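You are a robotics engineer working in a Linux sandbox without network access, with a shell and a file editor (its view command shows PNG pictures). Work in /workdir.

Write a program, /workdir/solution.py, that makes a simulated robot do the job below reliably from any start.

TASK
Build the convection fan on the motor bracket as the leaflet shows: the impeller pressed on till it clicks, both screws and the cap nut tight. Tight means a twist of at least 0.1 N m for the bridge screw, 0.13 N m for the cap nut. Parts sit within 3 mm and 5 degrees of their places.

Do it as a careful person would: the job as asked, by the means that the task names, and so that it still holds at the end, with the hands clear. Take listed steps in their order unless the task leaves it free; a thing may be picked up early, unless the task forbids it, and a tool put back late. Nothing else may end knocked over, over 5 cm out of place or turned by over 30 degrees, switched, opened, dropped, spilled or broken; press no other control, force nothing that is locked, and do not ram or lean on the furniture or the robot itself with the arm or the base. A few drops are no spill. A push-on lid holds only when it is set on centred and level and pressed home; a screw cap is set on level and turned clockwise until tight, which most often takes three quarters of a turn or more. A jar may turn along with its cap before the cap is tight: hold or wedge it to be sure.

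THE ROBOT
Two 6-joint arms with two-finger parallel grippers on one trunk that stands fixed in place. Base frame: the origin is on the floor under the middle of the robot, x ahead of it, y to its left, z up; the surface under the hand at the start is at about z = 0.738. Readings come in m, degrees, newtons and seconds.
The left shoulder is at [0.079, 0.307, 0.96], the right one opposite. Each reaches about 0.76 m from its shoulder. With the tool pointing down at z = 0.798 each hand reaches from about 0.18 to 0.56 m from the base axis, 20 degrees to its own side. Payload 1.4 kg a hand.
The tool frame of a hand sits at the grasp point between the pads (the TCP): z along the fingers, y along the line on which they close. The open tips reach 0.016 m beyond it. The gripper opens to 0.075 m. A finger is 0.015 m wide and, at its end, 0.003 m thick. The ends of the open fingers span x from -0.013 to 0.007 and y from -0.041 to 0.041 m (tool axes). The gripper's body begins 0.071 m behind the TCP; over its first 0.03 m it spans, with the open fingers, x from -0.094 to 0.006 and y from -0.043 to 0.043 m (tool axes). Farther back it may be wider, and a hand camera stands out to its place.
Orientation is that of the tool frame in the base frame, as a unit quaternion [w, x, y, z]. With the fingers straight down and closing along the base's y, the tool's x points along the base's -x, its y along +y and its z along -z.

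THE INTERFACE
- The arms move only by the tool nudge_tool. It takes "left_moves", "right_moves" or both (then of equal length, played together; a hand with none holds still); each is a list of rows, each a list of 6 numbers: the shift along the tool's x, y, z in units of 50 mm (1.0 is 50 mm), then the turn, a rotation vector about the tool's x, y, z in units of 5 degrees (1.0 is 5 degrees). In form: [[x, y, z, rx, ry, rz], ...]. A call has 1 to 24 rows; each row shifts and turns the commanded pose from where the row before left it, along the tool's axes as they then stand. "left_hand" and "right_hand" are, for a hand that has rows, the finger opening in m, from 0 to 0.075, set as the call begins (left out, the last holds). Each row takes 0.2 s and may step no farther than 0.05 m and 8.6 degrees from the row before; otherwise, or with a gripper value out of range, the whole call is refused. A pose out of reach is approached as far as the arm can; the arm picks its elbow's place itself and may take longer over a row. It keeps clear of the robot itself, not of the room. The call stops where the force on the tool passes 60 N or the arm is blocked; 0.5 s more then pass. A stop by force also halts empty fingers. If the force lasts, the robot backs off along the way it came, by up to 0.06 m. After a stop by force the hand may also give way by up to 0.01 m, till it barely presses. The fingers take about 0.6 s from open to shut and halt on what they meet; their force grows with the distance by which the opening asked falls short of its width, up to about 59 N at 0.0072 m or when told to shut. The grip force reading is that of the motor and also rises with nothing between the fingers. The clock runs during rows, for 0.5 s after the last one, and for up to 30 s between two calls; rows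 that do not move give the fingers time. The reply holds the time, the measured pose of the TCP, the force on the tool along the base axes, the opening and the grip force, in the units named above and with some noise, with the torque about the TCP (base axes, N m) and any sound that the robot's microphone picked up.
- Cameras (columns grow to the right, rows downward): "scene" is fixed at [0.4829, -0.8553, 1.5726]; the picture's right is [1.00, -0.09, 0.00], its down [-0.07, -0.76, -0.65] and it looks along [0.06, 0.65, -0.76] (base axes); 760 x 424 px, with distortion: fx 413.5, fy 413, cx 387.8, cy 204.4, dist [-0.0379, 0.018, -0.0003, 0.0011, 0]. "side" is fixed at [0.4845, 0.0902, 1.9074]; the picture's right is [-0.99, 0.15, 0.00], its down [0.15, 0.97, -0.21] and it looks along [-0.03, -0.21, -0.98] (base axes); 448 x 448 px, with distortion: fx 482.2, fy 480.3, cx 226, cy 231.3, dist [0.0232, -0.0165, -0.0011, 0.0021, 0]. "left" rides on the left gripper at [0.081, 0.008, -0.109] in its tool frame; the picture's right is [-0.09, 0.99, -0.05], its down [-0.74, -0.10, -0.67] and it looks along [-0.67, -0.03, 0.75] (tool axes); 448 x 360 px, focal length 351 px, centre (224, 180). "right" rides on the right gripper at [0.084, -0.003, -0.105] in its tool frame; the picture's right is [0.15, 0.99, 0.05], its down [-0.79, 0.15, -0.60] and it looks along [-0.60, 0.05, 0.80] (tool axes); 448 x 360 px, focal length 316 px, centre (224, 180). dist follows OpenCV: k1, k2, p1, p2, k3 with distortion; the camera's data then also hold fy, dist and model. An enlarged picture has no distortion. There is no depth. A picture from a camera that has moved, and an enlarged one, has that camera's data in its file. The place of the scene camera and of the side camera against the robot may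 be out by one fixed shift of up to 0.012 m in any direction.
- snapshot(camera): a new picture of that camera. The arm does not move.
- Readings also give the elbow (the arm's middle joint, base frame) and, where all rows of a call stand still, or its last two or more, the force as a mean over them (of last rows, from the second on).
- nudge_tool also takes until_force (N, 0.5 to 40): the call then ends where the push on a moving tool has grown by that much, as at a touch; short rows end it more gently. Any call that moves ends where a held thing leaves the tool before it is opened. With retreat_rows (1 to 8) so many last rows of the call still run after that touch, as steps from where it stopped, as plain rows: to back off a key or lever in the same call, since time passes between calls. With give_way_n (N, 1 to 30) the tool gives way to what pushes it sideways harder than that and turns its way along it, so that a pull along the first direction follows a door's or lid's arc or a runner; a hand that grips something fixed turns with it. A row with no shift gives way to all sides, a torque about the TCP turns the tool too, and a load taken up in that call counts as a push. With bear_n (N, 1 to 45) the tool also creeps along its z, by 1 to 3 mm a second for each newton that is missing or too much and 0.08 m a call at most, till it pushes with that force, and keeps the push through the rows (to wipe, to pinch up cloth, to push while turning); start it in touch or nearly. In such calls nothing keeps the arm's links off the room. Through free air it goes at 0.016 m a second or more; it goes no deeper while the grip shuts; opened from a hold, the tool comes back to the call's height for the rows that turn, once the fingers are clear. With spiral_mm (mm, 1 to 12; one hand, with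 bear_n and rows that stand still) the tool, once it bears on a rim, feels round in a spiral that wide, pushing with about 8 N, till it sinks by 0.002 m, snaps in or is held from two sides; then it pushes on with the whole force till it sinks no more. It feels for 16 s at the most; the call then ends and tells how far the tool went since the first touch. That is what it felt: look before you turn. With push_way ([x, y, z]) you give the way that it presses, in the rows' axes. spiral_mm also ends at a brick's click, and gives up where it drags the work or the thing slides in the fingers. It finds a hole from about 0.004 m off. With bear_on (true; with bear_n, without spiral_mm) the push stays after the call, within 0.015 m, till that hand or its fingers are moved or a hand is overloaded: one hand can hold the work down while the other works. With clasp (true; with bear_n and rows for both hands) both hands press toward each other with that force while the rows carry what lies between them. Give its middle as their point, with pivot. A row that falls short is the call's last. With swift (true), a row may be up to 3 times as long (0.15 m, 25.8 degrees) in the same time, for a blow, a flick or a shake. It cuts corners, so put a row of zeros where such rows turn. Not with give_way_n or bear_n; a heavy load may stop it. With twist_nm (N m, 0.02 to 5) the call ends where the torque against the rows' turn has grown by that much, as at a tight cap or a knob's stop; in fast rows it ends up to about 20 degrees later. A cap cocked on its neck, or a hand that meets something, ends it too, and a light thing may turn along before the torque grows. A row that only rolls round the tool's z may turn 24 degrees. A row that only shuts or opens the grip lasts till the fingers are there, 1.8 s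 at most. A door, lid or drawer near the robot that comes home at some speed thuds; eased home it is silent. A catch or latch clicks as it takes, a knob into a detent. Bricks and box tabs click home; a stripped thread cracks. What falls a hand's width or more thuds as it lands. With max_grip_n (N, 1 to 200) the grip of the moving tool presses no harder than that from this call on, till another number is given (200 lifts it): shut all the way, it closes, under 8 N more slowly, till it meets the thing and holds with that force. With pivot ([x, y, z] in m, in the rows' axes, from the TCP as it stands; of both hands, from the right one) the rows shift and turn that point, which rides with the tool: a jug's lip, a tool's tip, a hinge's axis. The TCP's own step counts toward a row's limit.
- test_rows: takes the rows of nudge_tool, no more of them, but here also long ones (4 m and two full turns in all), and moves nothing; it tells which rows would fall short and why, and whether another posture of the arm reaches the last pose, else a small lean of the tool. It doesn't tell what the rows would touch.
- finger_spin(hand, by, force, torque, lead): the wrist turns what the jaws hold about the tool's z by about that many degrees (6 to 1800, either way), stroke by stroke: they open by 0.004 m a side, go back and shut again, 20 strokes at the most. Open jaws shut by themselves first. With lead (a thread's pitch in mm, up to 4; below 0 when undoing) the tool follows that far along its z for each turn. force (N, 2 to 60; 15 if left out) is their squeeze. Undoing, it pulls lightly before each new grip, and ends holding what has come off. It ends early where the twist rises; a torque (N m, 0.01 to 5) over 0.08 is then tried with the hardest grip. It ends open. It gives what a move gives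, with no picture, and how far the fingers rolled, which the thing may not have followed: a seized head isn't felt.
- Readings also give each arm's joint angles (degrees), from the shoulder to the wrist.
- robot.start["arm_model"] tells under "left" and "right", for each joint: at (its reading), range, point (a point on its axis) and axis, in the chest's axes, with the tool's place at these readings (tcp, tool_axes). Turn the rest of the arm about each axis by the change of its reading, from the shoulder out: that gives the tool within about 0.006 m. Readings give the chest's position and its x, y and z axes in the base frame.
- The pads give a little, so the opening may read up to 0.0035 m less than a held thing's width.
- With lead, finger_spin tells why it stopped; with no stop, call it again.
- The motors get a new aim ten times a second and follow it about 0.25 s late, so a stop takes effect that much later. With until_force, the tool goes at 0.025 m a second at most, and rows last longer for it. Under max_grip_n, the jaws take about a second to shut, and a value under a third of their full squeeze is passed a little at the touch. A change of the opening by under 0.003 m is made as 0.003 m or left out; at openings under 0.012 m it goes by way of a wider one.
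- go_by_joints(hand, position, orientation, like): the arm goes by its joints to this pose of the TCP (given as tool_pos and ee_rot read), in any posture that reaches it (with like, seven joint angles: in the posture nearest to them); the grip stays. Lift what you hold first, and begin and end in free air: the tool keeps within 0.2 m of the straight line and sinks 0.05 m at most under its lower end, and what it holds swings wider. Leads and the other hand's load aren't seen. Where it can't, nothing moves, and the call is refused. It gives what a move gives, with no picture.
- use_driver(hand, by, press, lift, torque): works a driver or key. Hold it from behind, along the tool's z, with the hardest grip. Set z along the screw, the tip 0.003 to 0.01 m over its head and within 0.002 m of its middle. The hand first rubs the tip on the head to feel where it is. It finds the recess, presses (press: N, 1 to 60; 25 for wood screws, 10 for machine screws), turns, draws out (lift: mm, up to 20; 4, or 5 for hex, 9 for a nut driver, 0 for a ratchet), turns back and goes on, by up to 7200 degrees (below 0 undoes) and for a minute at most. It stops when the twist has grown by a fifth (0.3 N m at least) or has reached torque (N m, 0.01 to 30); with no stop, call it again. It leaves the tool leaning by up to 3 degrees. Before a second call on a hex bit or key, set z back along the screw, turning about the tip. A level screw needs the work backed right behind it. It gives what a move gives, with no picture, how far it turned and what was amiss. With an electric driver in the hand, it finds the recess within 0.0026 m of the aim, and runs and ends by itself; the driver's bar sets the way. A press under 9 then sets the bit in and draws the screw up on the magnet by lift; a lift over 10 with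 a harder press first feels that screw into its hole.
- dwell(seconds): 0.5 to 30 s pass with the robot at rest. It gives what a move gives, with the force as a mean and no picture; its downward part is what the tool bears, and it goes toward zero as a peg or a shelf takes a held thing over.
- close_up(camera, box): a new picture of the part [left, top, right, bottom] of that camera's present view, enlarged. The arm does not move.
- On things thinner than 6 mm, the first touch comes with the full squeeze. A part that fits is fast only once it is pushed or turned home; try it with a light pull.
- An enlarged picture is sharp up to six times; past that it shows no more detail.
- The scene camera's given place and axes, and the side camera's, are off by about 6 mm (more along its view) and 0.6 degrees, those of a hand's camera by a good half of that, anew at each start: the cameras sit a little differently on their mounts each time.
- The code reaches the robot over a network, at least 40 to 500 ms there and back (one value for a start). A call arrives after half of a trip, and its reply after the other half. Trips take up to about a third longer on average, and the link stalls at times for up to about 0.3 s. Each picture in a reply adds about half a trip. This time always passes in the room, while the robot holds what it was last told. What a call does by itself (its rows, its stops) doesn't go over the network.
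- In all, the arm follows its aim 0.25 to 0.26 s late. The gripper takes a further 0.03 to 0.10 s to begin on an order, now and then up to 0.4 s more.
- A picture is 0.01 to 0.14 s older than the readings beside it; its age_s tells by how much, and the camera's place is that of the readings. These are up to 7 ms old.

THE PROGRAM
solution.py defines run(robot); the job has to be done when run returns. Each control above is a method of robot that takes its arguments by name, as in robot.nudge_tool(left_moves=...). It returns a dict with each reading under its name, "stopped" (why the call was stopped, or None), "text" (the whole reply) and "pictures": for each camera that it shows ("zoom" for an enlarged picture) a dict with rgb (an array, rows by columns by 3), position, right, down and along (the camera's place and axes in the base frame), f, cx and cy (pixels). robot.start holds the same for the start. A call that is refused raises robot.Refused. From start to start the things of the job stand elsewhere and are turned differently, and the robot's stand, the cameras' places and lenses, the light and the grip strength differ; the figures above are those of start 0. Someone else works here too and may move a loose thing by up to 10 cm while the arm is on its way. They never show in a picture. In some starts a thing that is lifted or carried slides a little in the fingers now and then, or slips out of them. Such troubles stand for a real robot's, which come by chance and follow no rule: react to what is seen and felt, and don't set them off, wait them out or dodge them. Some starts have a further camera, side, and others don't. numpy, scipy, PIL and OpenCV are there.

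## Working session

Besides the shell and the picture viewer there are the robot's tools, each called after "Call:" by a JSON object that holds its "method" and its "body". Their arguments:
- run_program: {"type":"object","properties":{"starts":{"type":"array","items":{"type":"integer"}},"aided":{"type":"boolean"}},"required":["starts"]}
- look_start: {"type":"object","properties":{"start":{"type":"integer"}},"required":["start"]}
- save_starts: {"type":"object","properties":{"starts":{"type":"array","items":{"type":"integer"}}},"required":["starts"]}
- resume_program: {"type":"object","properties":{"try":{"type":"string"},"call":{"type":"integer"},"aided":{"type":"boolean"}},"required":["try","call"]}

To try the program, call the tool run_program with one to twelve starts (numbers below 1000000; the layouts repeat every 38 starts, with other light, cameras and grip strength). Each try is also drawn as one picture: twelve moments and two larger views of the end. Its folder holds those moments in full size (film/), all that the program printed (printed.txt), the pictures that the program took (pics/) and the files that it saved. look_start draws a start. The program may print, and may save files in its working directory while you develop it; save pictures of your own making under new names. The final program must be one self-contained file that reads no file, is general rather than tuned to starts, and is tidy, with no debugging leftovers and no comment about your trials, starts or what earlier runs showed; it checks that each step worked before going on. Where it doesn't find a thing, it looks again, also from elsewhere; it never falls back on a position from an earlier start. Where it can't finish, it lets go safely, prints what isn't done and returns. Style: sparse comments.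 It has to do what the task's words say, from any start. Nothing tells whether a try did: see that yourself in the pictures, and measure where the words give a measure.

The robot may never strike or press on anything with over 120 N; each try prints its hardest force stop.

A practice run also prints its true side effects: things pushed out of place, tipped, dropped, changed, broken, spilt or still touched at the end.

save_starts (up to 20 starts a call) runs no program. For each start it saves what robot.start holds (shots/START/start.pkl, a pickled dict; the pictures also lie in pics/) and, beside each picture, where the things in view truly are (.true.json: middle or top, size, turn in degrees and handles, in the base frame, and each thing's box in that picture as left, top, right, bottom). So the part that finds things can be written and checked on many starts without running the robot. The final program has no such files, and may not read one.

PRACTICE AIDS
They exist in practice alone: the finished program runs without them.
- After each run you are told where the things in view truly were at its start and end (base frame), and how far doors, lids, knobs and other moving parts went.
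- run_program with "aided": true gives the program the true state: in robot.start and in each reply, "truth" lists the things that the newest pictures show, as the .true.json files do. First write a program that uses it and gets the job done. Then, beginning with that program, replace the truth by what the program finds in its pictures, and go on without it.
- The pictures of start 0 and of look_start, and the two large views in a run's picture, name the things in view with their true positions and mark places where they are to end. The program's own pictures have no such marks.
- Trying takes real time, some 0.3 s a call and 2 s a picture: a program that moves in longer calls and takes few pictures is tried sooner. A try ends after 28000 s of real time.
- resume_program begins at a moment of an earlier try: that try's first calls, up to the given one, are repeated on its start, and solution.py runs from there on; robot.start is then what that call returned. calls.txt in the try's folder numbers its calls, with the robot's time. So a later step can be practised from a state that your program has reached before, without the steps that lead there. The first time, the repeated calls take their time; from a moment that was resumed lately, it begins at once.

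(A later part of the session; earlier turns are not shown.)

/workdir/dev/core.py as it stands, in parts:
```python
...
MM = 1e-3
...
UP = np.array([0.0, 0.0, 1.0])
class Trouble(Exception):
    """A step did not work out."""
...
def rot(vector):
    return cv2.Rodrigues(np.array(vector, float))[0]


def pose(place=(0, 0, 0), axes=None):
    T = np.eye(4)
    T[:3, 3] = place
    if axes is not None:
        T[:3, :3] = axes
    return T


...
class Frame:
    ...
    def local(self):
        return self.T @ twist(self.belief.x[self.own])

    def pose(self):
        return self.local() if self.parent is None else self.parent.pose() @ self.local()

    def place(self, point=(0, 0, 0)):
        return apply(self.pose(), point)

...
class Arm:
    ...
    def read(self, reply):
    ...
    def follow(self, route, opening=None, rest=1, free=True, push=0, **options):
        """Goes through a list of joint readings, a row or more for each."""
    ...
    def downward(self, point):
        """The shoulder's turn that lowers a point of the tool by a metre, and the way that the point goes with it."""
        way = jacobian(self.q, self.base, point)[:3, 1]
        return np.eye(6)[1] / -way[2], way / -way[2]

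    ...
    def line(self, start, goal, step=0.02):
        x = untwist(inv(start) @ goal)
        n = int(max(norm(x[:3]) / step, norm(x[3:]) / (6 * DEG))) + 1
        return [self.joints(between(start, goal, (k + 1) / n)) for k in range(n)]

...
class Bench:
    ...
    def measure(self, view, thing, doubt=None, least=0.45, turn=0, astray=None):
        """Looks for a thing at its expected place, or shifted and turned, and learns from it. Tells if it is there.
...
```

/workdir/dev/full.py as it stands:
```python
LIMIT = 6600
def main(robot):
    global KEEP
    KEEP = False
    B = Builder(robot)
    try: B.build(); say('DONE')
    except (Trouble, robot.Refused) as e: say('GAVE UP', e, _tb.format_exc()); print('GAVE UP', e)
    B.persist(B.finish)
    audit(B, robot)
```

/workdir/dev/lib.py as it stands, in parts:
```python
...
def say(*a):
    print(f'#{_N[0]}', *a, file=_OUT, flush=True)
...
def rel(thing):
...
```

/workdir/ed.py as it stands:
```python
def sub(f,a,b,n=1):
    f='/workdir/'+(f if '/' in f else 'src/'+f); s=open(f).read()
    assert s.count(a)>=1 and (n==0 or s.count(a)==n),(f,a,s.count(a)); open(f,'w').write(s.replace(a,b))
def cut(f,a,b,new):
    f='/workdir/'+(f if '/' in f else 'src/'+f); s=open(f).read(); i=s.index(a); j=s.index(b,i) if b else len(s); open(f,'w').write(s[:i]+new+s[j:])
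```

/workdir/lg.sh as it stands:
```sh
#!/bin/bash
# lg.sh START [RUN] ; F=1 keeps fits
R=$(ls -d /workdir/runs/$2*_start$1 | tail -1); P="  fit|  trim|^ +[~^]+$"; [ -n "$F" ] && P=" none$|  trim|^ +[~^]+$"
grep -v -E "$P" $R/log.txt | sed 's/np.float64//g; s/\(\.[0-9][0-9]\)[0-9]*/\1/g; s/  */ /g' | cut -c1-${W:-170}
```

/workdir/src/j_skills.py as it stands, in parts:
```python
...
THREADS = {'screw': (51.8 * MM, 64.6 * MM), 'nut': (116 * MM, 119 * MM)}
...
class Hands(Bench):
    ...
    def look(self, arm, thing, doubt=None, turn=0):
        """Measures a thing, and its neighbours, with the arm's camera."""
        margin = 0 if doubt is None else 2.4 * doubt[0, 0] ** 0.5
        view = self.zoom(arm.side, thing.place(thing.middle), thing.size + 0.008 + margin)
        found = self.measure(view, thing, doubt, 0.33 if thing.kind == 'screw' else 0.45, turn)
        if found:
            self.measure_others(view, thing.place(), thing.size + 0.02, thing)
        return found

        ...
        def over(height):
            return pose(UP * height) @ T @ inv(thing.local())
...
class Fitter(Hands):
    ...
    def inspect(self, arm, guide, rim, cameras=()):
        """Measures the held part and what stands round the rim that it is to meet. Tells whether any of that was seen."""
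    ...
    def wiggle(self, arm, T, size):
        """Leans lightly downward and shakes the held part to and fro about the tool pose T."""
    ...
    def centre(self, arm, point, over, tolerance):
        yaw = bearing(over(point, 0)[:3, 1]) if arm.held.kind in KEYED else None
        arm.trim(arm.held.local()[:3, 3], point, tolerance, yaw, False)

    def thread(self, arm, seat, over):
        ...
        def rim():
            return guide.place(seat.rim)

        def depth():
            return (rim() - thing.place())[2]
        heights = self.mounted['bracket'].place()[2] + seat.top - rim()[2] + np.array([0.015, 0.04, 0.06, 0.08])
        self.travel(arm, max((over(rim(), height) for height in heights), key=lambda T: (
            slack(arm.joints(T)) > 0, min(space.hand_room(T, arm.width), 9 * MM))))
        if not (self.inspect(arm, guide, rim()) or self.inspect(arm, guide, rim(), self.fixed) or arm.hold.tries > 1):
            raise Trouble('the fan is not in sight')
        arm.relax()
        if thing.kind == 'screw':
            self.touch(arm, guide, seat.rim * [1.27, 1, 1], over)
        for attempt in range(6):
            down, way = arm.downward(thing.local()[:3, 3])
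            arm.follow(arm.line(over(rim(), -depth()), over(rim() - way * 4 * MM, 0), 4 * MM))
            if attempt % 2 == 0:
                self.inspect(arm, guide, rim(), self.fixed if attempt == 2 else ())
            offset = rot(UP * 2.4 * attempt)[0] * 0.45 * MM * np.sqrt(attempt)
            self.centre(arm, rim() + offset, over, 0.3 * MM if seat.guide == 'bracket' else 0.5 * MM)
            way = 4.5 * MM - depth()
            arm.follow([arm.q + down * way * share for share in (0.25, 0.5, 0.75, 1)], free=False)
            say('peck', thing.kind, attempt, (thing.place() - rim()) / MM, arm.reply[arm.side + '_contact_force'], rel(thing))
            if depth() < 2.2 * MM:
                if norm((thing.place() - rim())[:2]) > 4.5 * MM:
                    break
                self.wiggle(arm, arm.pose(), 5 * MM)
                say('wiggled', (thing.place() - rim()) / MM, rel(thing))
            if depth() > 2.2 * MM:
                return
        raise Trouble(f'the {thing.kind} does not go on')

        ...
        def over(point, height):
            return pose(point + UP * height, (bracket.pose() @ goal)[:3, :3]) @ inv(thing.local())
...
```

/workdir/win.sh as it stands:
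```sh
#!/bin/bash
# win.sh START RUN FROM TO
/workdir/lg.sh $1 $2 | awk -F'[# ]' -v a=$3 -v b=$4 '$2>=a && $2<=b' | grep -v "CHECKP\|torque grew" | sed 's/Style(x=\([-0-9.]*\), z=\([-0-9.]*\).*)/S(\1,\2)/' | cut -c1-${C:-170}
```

```bash
cd /workdir && for s in 0 1 6 10 11 13 14 15 17; do echo "== $s"; ./lg.sh $s 038 | grep -E "(MOUNT|peck) (impeller|disc|washer|nut)|TROUBLE the (impeller|disc|washer|nut)" | cut -c1-110; done; F=1 ./win.sh 15 038 703 716 | cut -c1-150
```

```text
== 0
#635 MOUNT disc right short 0.0 q [28.08 33.73 4.96 36.88 0.84 -1.34]
#646 peck disc 0 [-0.52 -1.24 -4.52] [-1.2, -1.1, -0.2] T(-2,-1,120 y-124 t1)
#710 MOUNT impeller right short 0.0 q [ 26.44 48. -24.91 68.27 0.25 12. ]
#721 peck impeller 0 [ 0.05 -1.51 -1.9 ] [-0.3, 0.2, 1.1] T(2,-1,126 y-49 t1)
#748 MOUNT washer right short 0.0 q [27.98 30.62 0.29 43.5 0.63 -1.72]
#755 peck washer 0 [-0.52 0.34 0.07] [-1.7, -1.0, 2.2] T(-1,-2,126 y31 t1)
#761 peck washer 1 [-0.67 -0.54 -0.04] [-2.3, -1.8, 1.1] T(-0,-2,126 y31 t1)
#777 MOUNT nut right short 0.0 q [ 27.96 47.87 -29.81 73.36 0.27 -2.1 ]
#785 peck nut 0 [-0.99 -0.38 -0.97] [-2.7, -1.2, 1.6] T(-0,-3,126 y111 t2)
#796 peck nut 1 [-1.57 -0.82 -1.16] [-1.9, -0.9, 2.1] T(-1,-4,126 y111 t2)
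#810 peck nut 2 [-1.59 0.01 -0.77] [-1.9, -0.9, 3.0] T(-0,-3,126 y111 t2)
#815 peck nut 3 [-0.05 -1.46 -0.76] [-3.9, -0.8, 2.0] T(1,-2,126 y111 t2)
== 1
#821 MOUNT disc right short 0.0 q [ 46.59 45.35 -15.2 52.67 0.4 4.24]
#829 peck disc 0 [-0.76 -0.75 -3.46] [-0.2, -1.1, -0.1] T(-2,-1,123 y-169 t1)
#875 MOUNT impeller right short 0.0 q [ 42.62 49.41 -27.44 68.58 -0.39 44.49]
#887 peck impeller 0 [-0.34 -0.7 -1.39] [-0.7, -0.3, 0.8] T(-1,-2,126 y11 t1)
#910 MOUNT washer right short 0.0 q [ 38.17 46.23 -22.34 69.43 -8.64 70.75]
#919 peck washer 0 [-1.03 -0.71 -2.41] [-1.2, -1.0, 0.8] T(-1,0,126 y-119 t1)
#956 MOUNT nut left short 0.0 q [-46.28 41.68 -18.66 63.97 0.25 18. ]
#967 peck nut 0 [-0.18 -0.27 -4.22] [-2.7, -0.2, -1.5] T(1,-1,122 y-1 t1)
== 6
== 10
#718 MOUNT disc left short 0.0 q [-25.24 36.89 -0.67 44.33 -0.58 -1.68]
#728 peck disc 0 [-0.34 0.18 -1.73] [-0.9, -0.2, 1.5] T(-0,1,127 y5 t2)
#734 peck disc 1 [-0.93 -0.11 -1.99] [-1.3, 0.2, 0.8] T(-0,1,127 y5 t2)
#741 peck disc 2 [-0.37 1.91 -2.31] [-0.8, 0.2, 0.0] T(1,0,126 y5 t1)
#812 MOUNT impeller left short 0.0 q [-26.63 42.54 -15.6 61.61 -0.48 11.29]
#822 peck impeller 0 [-1.13 0.29 -3.03] [-0.8, 0.2, 0.0] T(-0,1,124 y35 t1)
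#846 MOUNT washer right short 0.0 q [ 49.94 48.61 -27.49 34.22 -0.04 0.26]
#857 peck washer 0 [-0.77 -0.03 -5.32] [-0.5, -2.5, 0.2] T(-0,1,120 y120 t0)
#898 MOUNT nut left short 0.0 q [-26.5 42.31 -19.85 66.68 -0.68 11.39]
#909 peck nut 0 [-0.37 1.01 -5.49] [-0.9, 0.4, 2.3] T(-1,-0,123 y-70 t0)
== 11
#784 MOUNT disc right short 0.0 q [ 49.8 53.6 -29.32 63.66 0.83 0.35]
#798 peck disc 0 [-0.93 -1.71 -7.68] [-2.0, -1.7, 0.2] T(-3,0,119 y-163 t2)
#847 MOUNT impeller right short 0.0 q [ 58.56 48.02 -24.93 68.67 9.42 -65.54]
#851 TROUBLE the impeller has slid in the fingers [([380, 256, 890], -52.0, 2)]
#855 MOUNT impeller right short 0.0 q [ 41.95 50.26 -26.56 69.04 -7.39 58.55]
#870 peck impeller 0 [-1.12 -0.45 -3.38] [-2.0, -0.4, -2.4] T(-1,-1,124 y2 t1)
#894 MOUNT washer left short 0.0 q [-45.59 41.12 -14.57 61.21 -2.22 3.4 ]
#904 peck washer 0 [-0.29 0.12 -2.34] [-1.1, 1.6, 1.0] T(-1,1,126 y127 t0)
#919 MOUNT nut left short 0.0 q [-44.89 40.28 -15.82 63.23 -2.05 3.03]
#925 peck nut 0 [-0.64 0.07 -1.62] [-0.3, 0.6, -0.3] T(0,0,126 y-47 t1)
== 13
== 14
#667 MOUNT disc right short 0.0 q [45.63 39.59 -8.38 54.18 -3.11 2.63]
#675 peck disc 0 [-0.42 -0.42 -2.33] [0.1, -0.9, -0.4] T(-1,1,122 y-105 t1)
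#739 TROUBLE the impeller is not where it should be [([402, -354, 758], -36.0, 0)]
#751 MOUNT impeller right short 0.0 q [ 47.14 37.36 -10.75 58.53 -2.95 -11.17]
#760 peck impeller 0 [-0.71 -0.89 -4.26] [-0.8, -1.5, -0.3] T(-1,-0,122 y30 t1)
#782 MOUNT washer right short 0.0 q [ 47.15 36.46 -11.77 60.28 -2.96 -10.46]
#789 peck washer 0 [-0.91 -1.25 -4.46] [-1.5, -1.1, 0.4] T(-1,2,122 y-116 t1)
#804 MOUNT nut right short 0.0 q [ 45.62 36.05 -13.8 62.66 -2.89 2.74]
#815 peck nut 0 [-0.37 -0.67 -4.55] [-0.7, -0.9, 1.5] T(-1,1,122 y-102 t0)
== 15
#635 MOUNT disc right short 0.0 q [41.35 31.47 8.42 45.72 2.12 6.08]
#641 peck disc 0 [-1.63 -1.6 -4.86] [-1.8, -0.5, -0.2] T(0,1,121 y4 t2)
#687 MOUNT impeller right short 0.0 q [41.37 29.44 5.75 50.87 2.09 6.16]
#698 peck impeller 0 [-0.48 -1.03 -1.48] [-1.2, -0.7, 1.3] T(0,1,126 y-117 t1)
#703 peck impeller 1 [-1.65 -1.08 -1.6 ] [-2.2, -1.6, 1.3] T(0,1,126 y-116 t1)
#712 peck impeller 2 [-0.38 -0.79 -2.99] [-1.8, -0.9, 1.4] T(1,1,126 y-116 t1)
#727 TROUBLE the impeller does not go in far enough []
#731 MOUNT impeller right short 0.0 q [41.73 29.37 5.77 51.12 1.79 1.38]
#737 peck impeller 0 [-1.46 -0.44 -1.86] [-1.2, -0.8, 0.7] T(1,2,126 y-117 t1)
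#744 peck impeller 1 [-1.2 -0.34 -1.88] [-1.8, -0.8, 1.1] T(1,1,126 y-117 t1)
#753 peck impeller 2 [-0.7 0.14 -2.47] [-1.4, -1.6, -0.4] T(1,1,126 y-117 t1)
#768 TROUBLE the impeller does not go in far enough []
#772 MOUNT impeller right short 0.0 q [41.74 29.58 5.55 51.35 1.74 0.86]
#782 peck impeller 0 [-1.1 -1.07 -4.56] [-1.9, -0.8, -0.4] T(1,1,124 y-117 t1)
#807 MOUNT washer right short 0.0 q [41.39 28.26 4.29 53.16 1.97 6.2 ]
#816 peck washer 0 [-0.07 -0.64 -2.34] [-1.5, -1.0, 1.1] T(1,1,126 y109 t0)
#831 MOUNT nut right short 0.0 q [41. 27.69 2.52 55.41 1.96 6.16]
#838 peck nut 0 [-1.04 -0.71 -5.53] [-0.7, -0.9, 1.6] T(1,1,122 y-71 t0)
== 17
#752 MOUNT disc right short 0.0 q [25.39 40.93 -9.14 58.96 1.4 -4.96]
#759 peck disc 0 [ 0.23 0.16 -1.32] [-0.7, -0.9, 0.4] T(-1,-0,124 y3 t1)
#818 MOUNT impeller right short 0.0 q [ 25.46 39.21 -12.27 63.96 1.44 -5.44]
#829 peck impeller 0 [-0.26 0.14 -0.64] [-1.1, 0.8, 1.5] T(1,2,126 y53 t1)
#856 MOUNT washer right short 0.0 q [ 25. 38.43 -13.88 65.98 1.41 -3.92]
#870 peck washer 0 [-3.15 -2.28 -1.75] [0.0, -0.8, 2.2] T(-1,-4,126 y-106 t1)
#876 peck washer 1 [-0.35 -0.14 -4.22] [-1.9, -1.1, -0.1] T(-1,-0,123 y-106 t1)
#892 MOUNT nut right short 0.0 q [ 25.04 37.38 -14.58 67.36 1.52 -2.36]
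#901 peck nut 0 [-0.62 -0.98 -4.07] [-1.4, -0.2, 0.3] T(-1,-1,123 y41 t1)
#703 peck impeller 1 [-1.65 -1.08 -1.6 ] [-2.2, -1.6, 1.3] T(0,1,126 y-116 t1)
#704 wiggled [-3.54 -3.57 -0.82] T(0,6,127 y-116 t2)
#706 fit right impeller score 0.76 n 514 share 0.71 strain 3.6 d [-0.01 -0.01 0.03] [ 0.02 -0.02 -0.16]
#706 fit right impeller score 0.76 n 514 share 0.71 strain 0.0 d [-0.06 -0.03 0.12] [-0.05 -0.01 -0.21]
#707 fit scene impeller score 0.74 n 279 share 0.32 strain 5.5 d [ 1.12 -0.77 -0.66] [-0.12 0.06 -0.18]
#707 fit scene bracket score 0.72 n 69 share 0.15 strain 3.9 d [ 0.05 -0.02 0.17] [-0.01 0. 0. ]
#707 fit scene stator score 0.36 n 199 share 0.31 strain 6.4 d [0. 0.14 0.22] [-0.01 -0.02 0.02]
#708 fit side impeller score 0.62 n 245 share 0.26 strain 2.2 d [-0.3 -0.3 -0.66] [ 0. -0.03 0.02]
#708 fit side bracket score 0.11 n 30 share 0.07 strain 0.8 d [0.03 0.02 0. ] [-0. 0. -0.]
#708 fit side stator score 0.37 n 194 share 0.28 strain 0.1 d [-0. -0.01 -0.01] [ 0. 0.02 -0. ]
#712 peck impeller 2 [-0.38 -0.79 -2.99] [-1.8, -0.9, 1.4] T(1,1,126 y-116 t1)
#713 stuck 11.47 [ 0.61 -1.09 25.96] [0.5, 0.9, 13.6] T(-1,1,126 y-116 t0)
#716 stuck 12.35 [-0.03 -1.76 26.51] [1.8, 0.6, 13.8] T(-1,2,126 y-116 t0)
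```

```bash
cd /workdir && python3 - <<'E'
exec(open('/workdir/ed.py').read())
cut('j_skills.py', "        for attempt in range(6):\n            down, way", "        raise Trouble(f'the {thing.kind} does not go on')", '''        for attempt in range(7):
            way = arm.downward(thing.local()[:3, 3])[1]
            arm.follow(arm.line(over(rim(), -depth()), over(rim() - way * 4 * MM, 0), 4 * MM))
            if attempt % 2 == 0:
                self.inspect(arm, guide, rim(), self.fixed if attempt == 2 else ())
            offset = rot(UP * (2.4 * attempt + arm.hold.tries))[0] * 0.5 * MM * np.sqrt(attempt)
            self.centre(arm, rim() + offset, over, 0.3 * MM if seat.guide == 'bracket' else 0.5 * MM)
            for deep in [4.5 * MM] if thing.kind in THREADS else [4.5 * MM, 8 * MM]:
                if depth() < deep / 2:
                    down = arm.downward(thing.local()[:3, 3])[0] * (deep - depth())
                    arm.follow([arm.q + down * share for share in (0.25, 0.5, 0.75, 1)], free=False)
                    say('peck', thing.kind, attempt, (thing.place() - rim()) / MM, arm.reply[arm.side + '_contact_force'], rel(thing))
                if depth() < deep / 2:
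                    if norm((thing.place() - rim())[:2]) > 4.5 * MM:
                        raise Trouble(f'the {thing.kind} is pushed aside')
                    self.wiggle(arm, arm.pose(), 5 * MM)
                    say('wiggled', (thing.place() - rim()) / MM, rel(thing))
                if depth() < deep / 2:
                    break
            else:
                return
''')
sub('j_skills.py', """        found = self.measure(view, thing, doubt, 0.33 if thing.kind == 'screw' else 0.45, turn)
""", """        faint = thing.parent is not self.top and thing.pose()[2, 2] < 0.5
        found = self.measure(view, thing, doubt, 0.33 - 0.09 * faint if thing.kind == 'screw' else 0.45, turn)
""")
E
./build.sh dev/full.py; python3 /tmp/t4.py 641 | cut -c1-170 | tail -5; ./win.sh 14 038 725 752 | cut -c1-170
```

```text
#645    fit right bridge score 0.59 n 152 share 0.37 strain 0.3 d [ 0.05 -0.03 -0.11] [ 0.   -0.02  0.01]
True 0.5031933784484863
#645 halfway screw 12 1.1924968973793761 inf
#645 PICK screw [437.35 -34.31 756.77] right tilt 0.0 room 7.886694303136102 cost 0.018229494726833263 Style(x=0, z=13.8, width=11, floor=0, cost=0, axis=None, turn=0, le
end
#725 peck collar 2 [ 0.15 0.23 -1.58] [-0.7, 0.9, 1.5] T(1,-1,125 y-48 t1)
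#726 wiggled [-0.46 -1.02 -6.45] T(-0,1,119 y-48 t1)
#729 slid 0.0 [ 0.96 0.7 -0.29] [0.7, -1.7, 6.3] T(0,-1,85 y-48 t0)
#735 seated True [-0.19 -0.07 84.13] [0.12 0.21] T(0,0,85 y-48 t0)
#735 PLAN impeller 0.22
#735 PICK impeller [ 434.37 -361.96 744.24] right tilt 0.0 room 9.94 cost 0.00 S(0,9) q [-11.06 42.31 6.57 
#739 TROUBLE the impeller is not where it should be [([402, -354, 758], -36.0, 0)]
#740 SEARCH impeller [array([ 0.43, -0.36, 0.75])] False [([402, -354, 758], -36.0, 0)]
#742 cand impeller [ 407.79 -361.04 744.46] 0.99
#743 confirm right impeller [ 405.79 -352.89 746.24] 0.66 0.98 506 1.00 0.00
#743 FOUND impeller [ 407.36 -352.06 755.43] 1.0 [([402, -354, 758], -36.0, 0)]
#743 PLAN impeller 0.22
#743 PICK impeller [ 407.35 -352.07 746.43] right tilt 0.0 room 9.91 cost 0.00 S(0,9) q [-10.04 37.3 15.41 
#749 pick miss [0.8 0.54 0.8 ]
#750 width 22.3 57.9 [([403, -353, 758], -35.0, 0)]
#751 MOUNT impeller right short 0.0 q [ 47.14 37.36 -10.75 58.53 -2.95 -11.17]
```

Call:
{"method": "run_program", "body": {"starts": [2,3,4,5,6,7,8,9,13,16,18,19], "aided": true}}

```text
start 2: the program ran to its end; ended at 2304 s after 1361 calls; force stops 0; side effects: none; picture: runs/039_start2/film.png
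truly, at the start (base frame, m): motor bracket middle [0.49, -0.184, 0.77], turned -100.0 degrees; long spacer middle [0.617, -0.285, 0.749], turned -29.0 degrees; short spacer middle [0.386, 0.085, 0.747], turned 161.0 degrees; long spacer middle [0.314, -0.286, 0.749], turned -164.0 degrees; short spacer middle [0.43, -0.357, 0.747], turned -119.0 degrees; motor rotor middle [0.595, -0.101, 0.801], turned 76.0 degrees; motor stator middle [0.515, 0.025, 0.756], turned 47.0 degrees; thrust bush middle [0.343, -0.203, 0.747], turned -100.0 degrees; bearing bridge middle [0.379, -0.137, 0.746], turned -44.0 degrees; cooling disc middle [0.595, -0.225, 0.747], turned -77.0 degrees; shaft collar middle [0.539, -0.444, 0.747], turned -22.0 degrees; fiber washer middle [0.567, -0.375, 0.756], turned 30.0 degrees; bridge screw middle [0.414, 0.01, 0.746], turned 177.0 degrees; bridge screw middle [0.63, 0.207, 0.746], turned 18.0 degrees; fan impeller middle [0.492, -0.575, 0.75], turned 93.0 degrees; cap nut middle [0.355, -0.3, 0.75], turned 153.0 degrees
truly, at the end (base frame, m): motor bracket middle [0.407, -0.118, 0.77], turned -63.0 degrees; long spacer middle [0.418, -0.14, 0.756], turned 48.0 degrees; short spacer middle [0.419, -0.141, 0.79], turned -64.0 degrees; long spacer middle [0.395, -0.095, 0.756], turned -108.0 degrees; short spacer middle [0.396, -0.095, 0.79], turned -64.0 degrees; motor rotor middle [0.407, -0.118, 0.808], turned 50.0 degrees; motor stator middle [0.414, -0.131, 0.779], turned -63.0 degrees; thrust bush middle [0.407, -0.118, 0.79], turned -114.0 degrees; bearing bridge middle [0.407, -0.118, 0.8], turned -62.0 degrees; cooling disc middle [0.407, -0.118, 0.82], turned -93.0 degrees; shaft collar middle [0.407, -0.118, 0.832],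 turned 50.0 degrees; fiber washer middle [0.407, -0.118, 0.855], turned 54.0 degrees; bridge screw middle [0.395, -0.095, 0.801], turned -45.0 degrees; bridge screw middle [0.418, -0.141, 0.801], turned 138.0 degrees; fan impeller middle [0.407, -0.118, 0.848], turned 45.0 degrees; cap nut middle [0.407, -0.118, 0.866], turned 150.0 degrees

start 3: the program ran to its end; ended at 1979 s after 939 calls; force stops 0; side effects: none; picture: runs/039_start3/film.png
truly, at the start (base frame, m): motor bracket middle [0.495, -0.157, 0.765], turned 21.0 degrees; long spacer middle [0.339, -0.292, 0.744], turned -108.0 degrees; short spacer middle [0.603, 0.25, 0.742], turned -43.0 degrees; long spacer middle [0.443, -0.32, 0.744], turned 149.0 degrees; short spacer middle [0.348, -0.115, 0.742], turned -149.0 degrees; motor rotor middle [0.564, -0.338, 0.796], turned 142.0 degrees; motor stator middle [0.456, 0.006, 0.751], turned 174.0 degrees; thrust bush middle [0.471, 0.074, 0.742], turned 174.0 degrees; bearing bridge middle [0.324, -0.208, 0.741], turned -29.0 degrees; cooling disc middle [0.321, -0.35, 0.742], turned -53.0 degrees; shaft collar middle [0.248, -0.306, 0.742], turned 117.0 degrees; fiber washer middle [0.497, -0.311, 0.75], turned 84.0 degrees; bridge screw middle [0.296, -0.114, 0.74], turned -9.0 degrees; bridge screw middle [0.522, 0.117, 0.74], turned 119.0 degrees; fan impeller middle [0.466, -0.486, 0.745], turned -53.0 degrees; cap nut middle [0.301, -0.087, 0.745], turned 114.0 degrees
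truly, at the end (base frame, m): motor bracket middle [0.433, -0.147, 0.765], turned 101.0 degrees; long spacer middle [0.438, -0.173, 0.751], turned -25.0 degrees; short spacer middle [0.429, -0.121, 0.785], turned -116.0 degrees; long spacer middle [0.428, -0.122, 0.751], turned -134.0 degrees; short spacer middle [0.439, -0.172, 0.785], turned 156.0 degrees; motor rotor middle [0.434, -0.147, 0.803], turned 144.0 degrees; motor stator middle [0.431, -0.131, 0.773], turned 100.0 degrees; thrust bush middle [0.434, -0.147, 0.785], turned 123.0 degrees; bearing bridge middle [0.434, -0.148, 0.795], turned 101.0 degrees; cooling disc middle [0.434, -0.147, 0.815], turned -25.0 degrees; shaft collar middle [0.434, -0.147, 0.827], turned 74.0 degrees; fiber washer middle [0.434, -0.148, 0.85], turned 14.0 degrees; bridge screw middle [0.429, -0.122, 0.795], turned 60.0 degrees; bridge screw middle [0.438, -0.173, 0.795], turned -103.0 degrees; fan impeller middle [0.434, -0.147, 0.843], turned -25.0 degrees; cap nut middle [0.434, -0.147, 0.86], turned 80.0 degrees

start 4: the program ran to its end; ended at 1910 s after 904 calls; force stops 0; side effects: none; picture: runs/039_start4/film.png
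truly, at the start (base frame, m): motor bracket middle [0.55, -0.085, 0.764], turned -33.0 degrees; long spacer middle [0.454, 0.259, 0.743], turned -4.0 degrees; short spacer middle [0.478, -0.157, 0.741], turned 40.0 degrees; long spacer middle [0.46, 0.21, 0.743], turned -82.0 degrees; short spacer middle [0.304, -0.344, 0.741], turned 42.0 degrees; motor rotor middle [0.526, 0.177, 0.795], turned 103.0 degrees; motor stator middle [0.435, 0.328, 0.75], turned -15.0 degrees; thrust bush middle [0.372, 0.141, 0.741], turned 114.0 degrees; bearing bridge middle [0.383, 0.081, 0.74], turned 93.0 degrees; cooling disc middle [0.364, -0.007, 0.741], turned -5.0 degrees; shaft collar middle [0.31, -0.223, 0.741], turned -117.0 degrees; fiber washer middle [0.561, -0.242, 0.751], turned 44.0 degrees; bridge screw middle [0.414, 0.179, 0.74], turned 128.0 degrees; bridge screw middle [0.622, 0.049, 0.74], turned 33.0 degrees; fan impeller middle [0.519, -0.377, 0.744], turned 141.0 degrees; cap nut middle [0.414, -0.106, 0.744], turned -93.0 degrees
truly, at the end (base frame, m): motor bracket middle [0.379, -0.145, 0.764], turned -63.0 degrees; long spacer middle [0.367, -0.122, 0.75], turned -48.0 degrees; short spacer middle [0.367, -0.122, 0.784], turned 73.0 degrees; long spacer middle [0.39, -0.168, 0.75], turned -134.0 degrees; short spacer middle [0.391, -0.169, 0.784], turned 40.0 degrees; motor rotor middle [0.379, -0.145, 0.802], turned 31.0 degrees; motor stator middle [0.386, -0.16, 0.773], turned -63.0 degrees; thrust bush middle [0.379, -0.145, 0.784], turned 63.0 degrees; bearing bridge middle [0.378, -0.145, 0.794], turned -63.0 degrees; cooling disc middle [0.379, -0.145, 0.814], turned -29.0 degrees; shaft collar middle [0.379, -0.145, 0.826], turned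 -142.0 degrees; fiber washer middle [0.379, -0.145, 0.849], turned 0.0 degrees; bridge screw middle [0.367, -0.122, 0.795], turned -175.0 degrees; bridge screw middle [0.391, -0.168, 0.795], turned -72.0 degrees; fan impeller middle [0.379, -0.145, 0.842], turned 121.0 degrees; cap nut middle [0.379, -0.145, 0.86], turned -112.0 degrees

start 5: the program ran to its end; ended at 1355 s after 769 calls; force stops 0; side effects: none; picture: runs/039_start5/film.png
truly, at the start (base frame, m): motor bracket middle [0.524, -0.02, 0.769], turned 173.0 degrees; long spacer middle [0.329, -0.099, 0.748], turned 17.0 degrees; short spacer middle [0.455, 0.245, 0.746], turned 118.0 degrees; long spacer middle [0.382, 0.024, 0.748], turned 166.0 degrees; short spacer middle [0.56, -0.202, 0.746], turned 73.0 degrees; motor rotor middle [0.316, 0.03, 0.8], turned -81.0 degrees; motor stator middle [0.454, 0.412, 0.755], turned -13.0 degrees; thrust bush middle [0.49, 0.216, 0.745], turned -61.0 degrees; bearing bridge middle [0.383, -0.191, 0.745], turned 10.0 degrees; cooling disc middle [0.378, -0.078, 0.746], turned -90.0 degrees; shaft collar middle [0.385, -0.151, 0.746], turned -99.0 degrees; fiber washer middle [0.367, -0.326, 0.754], turned -105.0 degrees; bridge screw middle [0.468, 0.128, 0.744], turned 74.0 degrees; bridge screw middle [0.505, 0.288, 0.744], turned 56.0 degrees; fan impeller middle [0.553, -0.325, 0.749], turned 155.0 degrees; cap nut middle [0.473, -0.167, 0.749], turned -172.0 degrees
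truly, at the end (base frame, m): motor bracket middle [0.368, 0.166, 0.769], turned 152.0 degrees; long spacer middle [0.345, 0.178, 0.755], turned -38.0 degrees; short spacer middle [0.391, 0.155, 0.789], turned 43.0 degrees; long spacer middle [0.392, 0.154, 0.755], turned 43.0 degrees; short spacer middle [0.345, 0.178, 0.789], turned 39.0 degrees; motor rotor middle [0.369, 0.167, 0.807], turned -137.0 degrees; motor stator middle [0.354, 0.174, 0.777], turned 153.0 degrees; thrust bush middle [0.369, 0.167, 0.788], turned -148.0 degrees; bearing bridge middle [0.369, 0.166, 0.799], turned -27.0 degrees; cooling disc middle [0.378, -0.078, 0.746], turned -90.0 degrees; shaft collar middle [0.385, -0.151, 0.746], turned -99.0 degrees; fiber washer middle [0.367, -0.326, 0.754], turned -105.0 degrees; bridge screw middle [0.465, 0.12, 0.744], turned 32.0 degrees; bridge screw middle [0.391, 0.154, 0.799], turned -73.0 degrees; fan impeller middle [0.553, -0.325, 0.749], turned 155.0 degrees; cap nut middle [0.473, -0.167, 0.749], turned -172.0 degrees
GAVE UP the screw is not where it should be

start 6: the program ran to its end; ended at 1535 s after 830 calls; force stops 0; side effects: none; picture: runs/039_start6/film.png
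truly, at the start (base frame, m): motor bracket middle [0.564, -0.226, 0.759], turned -114.0 degrees; long spacer middle [0.555, -0.379, 0.738], turned -109.0 degrees; short spacer middle [0.404, 0.069, 0.736], turned 176.0 degrees; long spacer middle [0.446, -0.613, 0.738], turned -119.0 degrees; short spacer middle [0.529, -0.033, 0.736], turned 158.0 degrees; motor rotor middle [0.405, -0.279, 0.79], turned 22.0 degrees; motor stator middle [0.472, 0.019, 0.745], turned 2.0 degrees; thrust bush middle [0.359, -0.361, 0.735], turned -58.0 degrees; bearing bridge middle [0.382, -0.218, 0.735], turned -9.0 degrees; cooling disc middle [0.375, -0.48, 0.736], turned 147.0 degrees; shaft collar middle [0.574, -0.065, 0.736], turned -102.0 degrees; fiber washer middle [0.474, 0.129, 0.746], turned -120.0 degrees; fan impeller middle [0.499, -0.48, 0.739], turned -32.0 degrees; cap nut middle [0.461, -0.198, 0.739], turned -119.0 degrees; washer rest middle [0.474, 0.129, 0.737], turned -124.0 degrees; return box right lid wing middle [0.59, 0.52, 0.732], turned to 0.0 degrees (shut 90.0, open 0.0)
truly, at the end (base frame, m): motor bracket middle [0.406, -0.104, 0.759], turned -93.0 degrees; long spacer middle [0.407, -0.078, 0.745], turned 56.0 degrees; short spacer middle [0.407, -0.078, 0.779], turned 108.0 degrees; long spacer middle [0.404, -0.13, 0.745], turned -69.0 degrees; short spacer middle [0.405, -0.131, 0.779], turned -147.0 degrees; motor rotor middle [0.406, -0.103, 0.797], turned 9.0 degrees; motor stator middle [0.405, -0.12, 0.767], turned -93.0 degrees; thrust bush middle [0.406, -0.104, 0.778], turned 32.0 degrees; bearing bridge middle [0.406, -0.103, 0.789], turned 88.0 degrees; cooling disc middle [0.375, -0.48, 0.736], turned 147.0 degrees;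 shaft collar middle [0.574, -0.065, 0.736], turned -102.0 degrees; fiber washer middle [0.474, 0.129, 0.746], turned -120.0 degrees; bridge screw middle [0.407, -0.078, 0.789], turned -138.0 degrees; bridge screw middle [0.671, 0.162, 0.734], turned -147.0 degrees; fan impeller middle [0.499, -0.48, 0.739], turned -32.0 degrees; cap nut middle [0.461, -0.199, 0.739], turned -116.0 degrees
truly, parts that move: return box right lid wing turns from 90 (shut) to 0 (open) degrees: 0 at the start, 0 to 0 on the way, 0 at the end; return box right back ear turns from 90 (shut) to 0 (open) degrees: 0 at the start, 0 to 0 on the way, 0 at the end
GAVE UP the right arm was stopped: out of reach

start 7: the program ran to its end; ended at 1963 s after 1214 calls; force stops 0; side effects: none; picture: runs/039_start7/film.png
truly, at the start (base frame, m): motor bracket middle [0.65, -0.097, 0.777], turned 68.0 degrees; long spacer middle [0.381, -0.134, 0.756], turned 178.0 degrees; short spacer middle [0.474, -0.228, 0.754], turned 140.0 degrees; long spacer middle [0.477, 0.001, 0.756], turned 55.0 degrees; short spacer middle [0.372, -0.257, 0.754], turned 16.0 degrees; motor rotor middle [0.729, 0.117, 0.807], turned 14.0 degrees; motor stator middle [0.509, 0.14, 0.762], turned 86.0 degrees; thrust bush middle [0.604, 0.038, 0.753], turned 171.0 degrees; bearing bridge middle [0.44, 0.081, 0.752], turned 106.0 degrees; cooling disc middle [0.421, -0.084, 0.754], turned -172.0 degrees; shaft collar middle [0.368, -0.098, 0.754], turned -54.0 degrees; fiber washer middle [0.557, -0.029, 0.764], turned 107.0 degrees; bridge screw middle [0.48, 0.272, 0.752], turned -88.0 degrees; bridge screw middle [0.679, 0.266, 0.752], turned 112.0 degrees; fan impeller middle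 [0.55, -0.403, 0.757], turned 116.0 degrees; cap nut middle [0.582, -0.267, 0.756], turned 112.0 degrees
truly, at the end (base frame, m): motor bracket middle [0.412, -0.112, 0.777], turned 119.0 degrees; long spacer middle [0.425, -0.134, 0.763], turned 155.0 degrees; short spacer middle [0.424, -0.135, 0.796], turned 127.0 degrees; long spacer middle [0.399, -0.089, 0.763], turned 155.0 degrees; short spacer middle [0.4, -0.089, 0.796], turned -38.0 degrees; motor rotor middle [0.411, -0.112, 0.814], turned -45.0 degrees; motor stator middle [0.405, -0.097, 0.785], turned 119.0 degrees; thrust bush middle [0.412, -0.112, 0.796], turned 136.0 degrees; bearing bridge middle [0.412, -0.113, 0.807], turned 120.0 degrees; cooling disc middle [0.411, -0.112, 0.827], turned 176.0 degrees; shaft collar middle [0.411, -0.113, 0.839], turned -78.0 degrees; fiber washer middle [0.41, -0.113, 0.861], turned 95.0 degrees; bridge screw middle [0.4, -0.089, 0.807], turned -83.0 degrees; bridge screw middle [0.425, -0.135, 0.807], turned -101.0 degrees; fan impeller middle [0.411, -0.113, 0.854], turned -123.0 degrees; cap nut middle [0.383, -0.117, 0.856], turned -16.0 degrees
GAVE UP the grip on the nut missed

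start 8: the program ran to its end; ended at 2468 s after 1168 calls; force stops 0; side effects: none; picture: runs/039_start8/film.png
truly, at the start (base frame, m): motor bracket middle [0.553, 0.092, 0.777], turned 169.0 degrees; long spacer middle [0.645, -0.028, 0.756], turned 98.0 degrees; short spacer middle [0.408, -0.101, 0.754], turned 8.0 degrees; long spacer middle [0.413, 0.085, 0.756], turned -65.0 degrees; short spacer middle [0.695, -0.12, 0.754], turned -17.0 degrees; motor rotor middle [0.374, 0.175, 0.808], turned -105.0 degrees; motor stator middle [0.43, 0.468, 0.763], turned 13.0 degrees; thrust bush middle [0.438, 0.136, 0.754], turned 40.0 degrees; bearing bridge middle [0.546, -0.158, 0.753], turned 131.0 degrees; cooling disc middle [0.529, -0.012, 0.754], turned 107.0 degrees; shaft collar middle [0.537, -0.277, 0.754], turned -89.0 degrees; fiber washer middle [0.477, 0.228, 0.764], turned -50.0 degrees; bridge screw middle [0.344, 0.238, 0.752], turned -171.0 degrees; bridge screw middle [0.528, 0.225, 0.752], turned 75.0 degrees; fan impeller middle [0.684, -0.299, 0.757], turned 95.0 degrees; cap nut middle [0.423, -0.158, 0.757], turned -108.0 degrees
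truly, at the end (base frame, m): motor bracket middle [0.424, 0.103, 0.777], turned -128.0 degrees; long spacer middle [0.408, 0.082, 0.763], turned 120.0 degrees; short spacer middle [0.44, 0.122, 0.797], turned 160.0 degrees; long spacer middle [0.44, 0.123, 0.763], turned -42.0 degrees; short spacer middle [0.407, 0.083, 0.797], turned 84.0 degrees; motor rotor middle [0.423, 0.103, 0.815], turned -146.0 degrees; motor stator middle [0.413, 0.09, 0.785], turned -130.0 degrees; thrust bush middle [0.423, 0.103, 0.797], turned 3.0 degrees; bearing bridge middle [0.424, 0.103, 0.807], turned -128.0 degrees; cooling disc middle [0.423, 0.103, 0.827], turned 117.0 degrees; shaft collar middle [0.423, 0.103, 0.839], turned -71.0 degrees; fiber washer middle [0.423, 0.103, 0.862], turned -59.0 degrees; bridge screw middle [0.407, 0.082, 0.808], turned 158.0 degrees; bridge screw middle [0.44, 0.123, 0.808], turned 122.0 degrees; fan impeller middle [0.423, 0.103, 0.855], turned 99.0 degrees; cap nut middle [0.423, 0.103, 0.872], turned -136.0 degrees

start 9: the program ran to its end; ended at 2173 s after 1127 calls; force stops 0; side effects: none; picture: runs/039_start9/film.png
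truly, at the start (base frame, m): motor bracket middle [0.599, -0.032, 0.762], turned 77.0 degrees; long spacer middle [0.715, 0.171, 0.741], turned 155.0 degrees; short spacer middle [0.414, 0.15, 0.739], turned 28.0 degrees; long spacer middle [0.427, 0.06, 0.741], turned 79.0 degrees; short spacer middle [0.476, 0.036, 0.739], turned -8.0 degrees; motor rotor middle [0.483, 0.408, 0.793], turned 152.0 degrees; motor stator middle [0.515, 0.206, 0.748], turned 172.0 degrees; thrust bush middle [0.392, -0.095, 0.739], turned -72.0 degrees; bearing bridge middle [0.372, -0.209, 0.738], turned 51.0 degrees; cooling disc middle [0.442, -0.065, 0.739], turned 61.0 degrees; shaft collar middle [0.496, -0.211, 0.739], turned -88.0 degrees; fiber washer middle [0.327, -0.353, 0.748], turned -65.0 degrees; bridge screw middle [0.422, 0.339, 0.738], turned 171.0 degrees; bridge screw middle [0.48, 0.25, 0.738], turned -23.0 degrees; fan impeller middle [0.462, -0.384, 0.742], turned 154.0 degrees; cap nut middle [0.334, -0.133, 0.742], turned 61.0 degrees
truly, at the end (base frame, m): motor bracket middle [0.408, 0.074, 0.762], turned 58.0 degrees; long spacer middle [0.421, 0.096, 0.748], turned -150.0 degrees; short spacer middle [0.395, 0.052, 0.782], turned -21.0 degrees; long spacer middle [0.394, 0.052, 0.748], turned -8.0 degrees; short spacer middle [0.421, 0.096, 0.782], turned -94.0 degrees; motor rotor middle [0.408, 0.074, 0.8], turned 80.0 degrees; motor stator middle [0.417, 0.088, 0.771], turned 58.0 degrees; thrust bush middle [0.408, 0.074, 0.782], turned -79.0 degrees; bearing bridge middle [0.408, 0.074, 0.792], turned 58.0 degrees; cooling disc middle [0.408, 0.074, 0.812], turned 50.0 degrees; shaft collar middle [0.408, 0.074, 0.824], turned -89.0 degrees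; fiber washer middle [0.408, 0.074, 0.847], turned -9.0 degrees; bridge screw middle [0.394, 0.052, 0.793], turned -104.0 degrees; bridge screw middle [0.421, 0.096, 0.793], turned -106.0 degrees; fan impeller middle [0.408, 0.074, 0.84], turned -56.0 degrees; cap nut middle [0.408, 0.074, 0.858], turned -8.0 degrees

start 13: the program ran to its end; ended at 1048 s after 652 calls; force stops 0; side effects: none; picture: runs/039_start13/film.png
truly, at the start (base frame, m): motor bracket middle [0.493, -0.016, 0.77], turned -92.0 degrees; long spacer middle [0.345, -0.047, 0.749], turned 141.0 degrees; short spacer middle [0.425, -0.155, 0.747], turned 122.0 degrees; long spacer middle [0.258, 0.256, 0.749], turned -172.0 degrees; short spacer middle [0.344, -0.391, 0.747], turned -80.0 degrees; motor rotor middle [0.587, -0.048, 0.801], turned 51.0 degrees; motor stator middle [0.312, 0.08, 0.756], turned 168.0 degrees; thrust bush middle [0.378, -0.03, 0.746], turned 136.0 degrees; bearing bridge middle [0.45, -0.209, 0.746], turned 9.0 degrees; cooling disc middle [0.378, -0.092, 0.747], turned 178.0 degrees; shaft collar middle [0.491, -0.352, 0.747], turned -1.0 degrees; fiber washer middle [0.622, -0.142, 0.756], turned -42.0 degrees; bridge screw middle [0.306, 0.177, 0.745], turned 52.0 degrees; bridge screw middle [0.441, 0.178, 0.745], turned -56.0 degrees; fan impeller middle [0.674, -0.29, 0.75], turned 150.0 degrees; cap nut middle [0.307, -0.167, 0.75], turned -135.0 degrees
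truly, at the end (base frame, m): motor bracket middle [0.327, 0.049, 0.77], turned -135.0 degrees; short spacer middle [0.346, 0.068, 0.79], turned 151.0 degrees; short spacer middle [0.309, 0.03, 0.79], turned -23.0 degrees; motor rotor middle [0.327, 0.049, 0.808], turned 78.0 degrees; motor stator middle [0.316, 0.038, 0.779], turned -135.0 degrees; thrust bush middle [0.327, 0.049, 0.789], turned 163.0 degrees; bearing bridge middle [0.327, 0.049, 0.801], turned 47.0 degrees; cooling disc middle [0.378, -0.092, 0.747], turned 178.0 degrees; shaft collar middle [0.491, -0.352, 0.747], turned -1.0 degrees; fiber washer middle [0.622, -0.142, 0.756], turned -42.0 degrees; bridge screw middle [0.345, 0.067, 0.806], turned 155.0 degrees; bridge screw middle [0.441, 0.178, 0.745], turned -56.0 degrees; fan impeller middle [0.674, -0.29, 0.75], turned 150.0 degrees; cap nut middle [0.307, -0.167, 0.75], turned -135.0 degrees; return box lid flap middle [0.35, 0.605, 0.743], turned to 0.0 degrees (shut 90.0, open 0.0); return box right lid wing middle [0.232, 0.681, 0.743], turned to 0.0 degrees (shut 90.0, open 0.0)
truly, parts that move: return box lid flap turns from 90 (shut) to 0 (open) degrees: 0 at the start, 0 to 0 on the way, 0 at the end; return box right lid wing turns from 90 (shut) to 0 (open) degrees: 0 at the start, 0 to 0 on the way, 0 at the end
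GAVE UP the right arm was stopped: out of reach

start 16: the program ran to its end; ended at 2582 s after 1235 calls; force stops 0; side effects: none; picture: runs/039_start16/film.png
truly, at the start (base frame, m): motor bracket middle [0.561, 0.029, 0.76], turned -77.0 degrees; long spacer middle [0.691, -0.096, 0.739], turned -31.0 degrees; short spacer middle [0.431, 0.181, 0.737], turned -46.0 degrees; long spacer middle [0.421, 0.007, 0.739], turned -23.0 degrees; short spacer middle [0.47, 0.29, 0.737], turned -75.0 degrees; motor rotor middle [0.406, 0.078, 0.791], turned -33.0 degrees; motor stator middle [0.511, 0.186, 0.746], turned -53.0 degrees; thrust bush middle [0.353, 0.339, 0.736], turned -179.0 degrees; bearing bridge middle [0.377, 0.251, 0.736], turned -14.0 degrees; cooling disc middle [0.472, -0.055, 0.737], turned -168.0 degrees; shaft collar middle [0.716, -0.019, 0.737], turned 136.0 degrees; fiber washer middle [0.585, -0.13, 0.746], turned -116.0 degrees; bridge screw middle [0.384, 0.068, 0.735], turned -107.0 degrees; bridge screw middle [0.396, 0.342, 0.735], turned -139.0 degrees; fan impeller middle [0.524, -0.293, 0.74], turned -146.0 degrees; cap nut middle [0.339, 0.137, 0.74], turned 179.0 degrees
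truly, at the end (base frame, m): motor bracket middle [0.428, -0.107, 0.76], turned -62.0 degrees; long spacer middle [0.44, -0.13, 0.746], turned -53.0 degrees; short spacer middle [0.44, -0.131, 0.78], turned -100.0 degrees; long spacer middle [0.417, -0.085, 0.746], turned -106.0 degrees; short spacer middle [0.416, -0.085, 0.78], turned -142.0 degrees; motor rotor middle [0.428, -0.107, 0.798], turned -74.0 degrees; motor stator middle [0.436, -0.122, 0.768], turned -62.0 degrees; thrust bush middle [0.428, -0.107, 0.779], turned 73.0 degrees; bearing bridge middle [0.428, -0.107, 0.79], turned -62.0 degrees; cooling disc middle [0.428, -0.107, 0.81], turned 147.0 degrees; shaft collar middle [0.428, -0.107, 0.822], turned 155.0 degrees; fiber washer middle [0.428, -0.107, 0.845], turned 164.0 degrees; fan impeller middle [0.428, -0.107, 0.838], turned -151.0 degrees; cap nut middle [0.428, -0.107, 0.855], turned 45.0 degrees; screw block middle [0.472, 0.383, 0.766], turned -48.0 degrees; return box lid flap middle [0.421, 0.661, 0.733], turned to 0.0 degrees (shut 90.0, open 0.0)
truly, parts that move: return box lid flap turns from 90 (shut) to 0 (open) degrees: 0 at the start, 0 to 0 on the way, 0 at the end

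start 18: the program ran to its end; ended at 2396 s after 1353 calls; force stops 0; side effects: none; picture: runs/039_start18/film.png
truly, at the start (base frame, m): motor bracket middle [0.478, -0.203, 0.777], turned -112.0 degrees; long spacer middle [0.29, -0.347, 0.756], turned -114.0 degrees; long spacer middle [0.332, -0.554, 0.756], turned -154.0 degrees; short spacer middle [0.355, -0.371, 0.754], turned -87.0 degrees; motor rotor middle [0.65, -0.185, 0.807], turned 54.0 degrees; motor stator middle [0.611, 0.215, 0.762], turned 161.0 degrees; thrust bush middle [0.524, -0.315, 0.753], turned 138.0 degrees; bearing bridge middle [0.44, -0.051, 0.752], turned -43.0 degrees; cooling disc middle [0.331, -0.12, 0.754], turned -100.0 degrees; shaft collar middle [0.355, -0.253, 0.754], turned -85.0 degrees; fiber washer middle [0.452, -0.433, 0.762], turned -97.0 degrees; bridge screw middle [0.52, -0.081, 0.752], turned -16.0 degrees; bridge screw middle [0.429, -0.037, 0.761], turned 97.0 degrees; fan impeller middle [0.507, -0.561, 0.757], turned 53.0 degrees; cap nut middle [0.368, 0.061, 0.756], turned -148.0 degrees; washer rest middle [0.453, -0.431, 0.754], turned -92.0 degrees
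truly, at the end (base frame, m): motor bracket middle [0.38, -0.134, 0.777], turned -63.0 degrees; long spacer middle [0.368, -0.111, 0.763], turned -151.0 degrees; long spacer middle [0.392, -0.157, 0.762], turned -131.0 degrees; short spacer middle [0.368, -0.112, 0.796], turned -8.0 degrees; motor rotor middle [0.379, -0.134, 0.814], turned 50.0 degrees; motor stator middle [0.387, -0.149, 0.785], turned -65.0 degrees; bearing bridge middle [0.379, -0.134, 0.807], turned -63.0 degrees; cooling disc middle [0.379, -0.134, 0.827], turned -147.0 degrees; fiber washer middle [0.38, -0.134, 0.861], turned -75.0 degrees; bridge screw middle [0.391, -0.157, 0.807], turned -132.0 degrees; bridge screw middle [0.368, -0.111, 0.807], turned 26.0 degrees; fan impeller middle [0.379, -0.134, 0.854], turned 170.0 degrees; cap nut middle [0.379, -0.134, 0.872], turned 171.0 degrees; washer rest middle [0.452, -0.424, 0.754], turned -92.0 degrees; return box right lid wing middle [0.558, 0.519, 0.749], turned to 0.0 degrees (shut 90.0, open 0.0); return box right back ear middle [0.574, 0.626, 0.749], turned to 0.0 degrees (shut 90.0, open 0.0)
truly, parts that move: return box right lid wing turns from 90 (shut) to 0 (open) degrees: 0 at the start, 0 to 0 on the way, 0 at the end; return box right back ear turns from 90 (shut) to 0 (open) degrees: 0 at the start, 0 to 0 on the way, 0 at the end
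The screw is down, but the fingers slip on it before the full twist is felt.

start 19: the program ran to its end; ended at 1683 s after 1045 calls; force stops 0; side effects: none; picture: runs/039_start19/film.png
truly, at the start (base frame, m): motor bracket middle [0.462, 0.008, 0.77], turned -12.0 degrees; long spacer middle [0.28, -0.132, 0.749], turned 167.0 degrees; short spacer middle [0.237, -0.193, 0.747], turned 162.0 degrees; long spacer middle [0.368, 0.362, 0.749], turned -163.0 degrees; short spacer middle [0.54, 0.43, 0.747], turned -135.0 degrees; motor rotor middle [0.312, 0.19, 0.801], turned 17.0 degrees; motor stator middle [0.416, 0.2, 0.756], turned -177.0 degrees; thrust bush middle [0.294, 0.02, 0.747], turned -96.0 degrees; bearing bridge middle [0.307, 0.118, 0.746], turned -66.0 degrees; cooling disc middle [0.427, -0.15, 0.747], turned -95.0 degrees; shaft collar middle [0.293, -0.23, 0.747], turned -83.0 degrees; fiber washer middle [0.547, 0.113, 0.757], turned 112.0 degrees; bridge screw middle [0.424, 0.244, 0.745], turned -58.0 degrees; bridge screw middle [0.27, 0.284, 0.745], turned 114.0 degrees; fan impeller middle [0.489, -0.327, 0.75], turned 67.0 degrees; cap nut middle [0.394, -0.088, 0.75], turned 168.0 degrees
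truly, at the end (base frame, m): motor bracket middle [0.315, -0.02, 0.77], turned -42.0 degrees; long spacer middle [0.297, -0.003, 0.756], turned -144.0 degrees; short spacer middle [0.297, -0.003, 0.79], turned 169.0 degrees; long spacer middle [0.335, -0.037, 0.756], turned -112.0 degrees; short spacer middle [0.335, -0.038, 0.79], turned 160.0 degrees; motor rotor middle [0.315, -0.02, 0.808], turned -3.0 degrees; motor stator middle [0.327, -0.032, 0.779], turned -42.0 degrees; thrust bush middle [0.316, -0.02, 0.79], turned -104.0 degrees; bearing bridge middle [0.315, -0.02, 0.8], turned -41.0 degrees; cooling disc middle [0.427, -0.15, 0.747], turned -95.0 degrees; shaft collar middle [0.293, -0.23, 0.747], turned -83.0 degrees; fiber washer middle [0.547, 0.113, 0.757], turned 112.0 degrees; bridge screw middle [0.296, -0.003, 0.801], turned -106.0 degrees; bridge screw middle [0.335, -0.038, 0.802], turned 41.0 degrees; fan impeller middle [0.489, -0.327, 0.75], turned 67.0 degrees; cap nut middle [0.394, -0.088, 0.75], turned 168.0 degrees
truly, parts that move: return box lid flap turns from 90 (shut) to 0 (open) degrees: 0 at the start, 0 to 0 on the way, 0 at the end
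GAVE UP the fingers find nothing to turn
```

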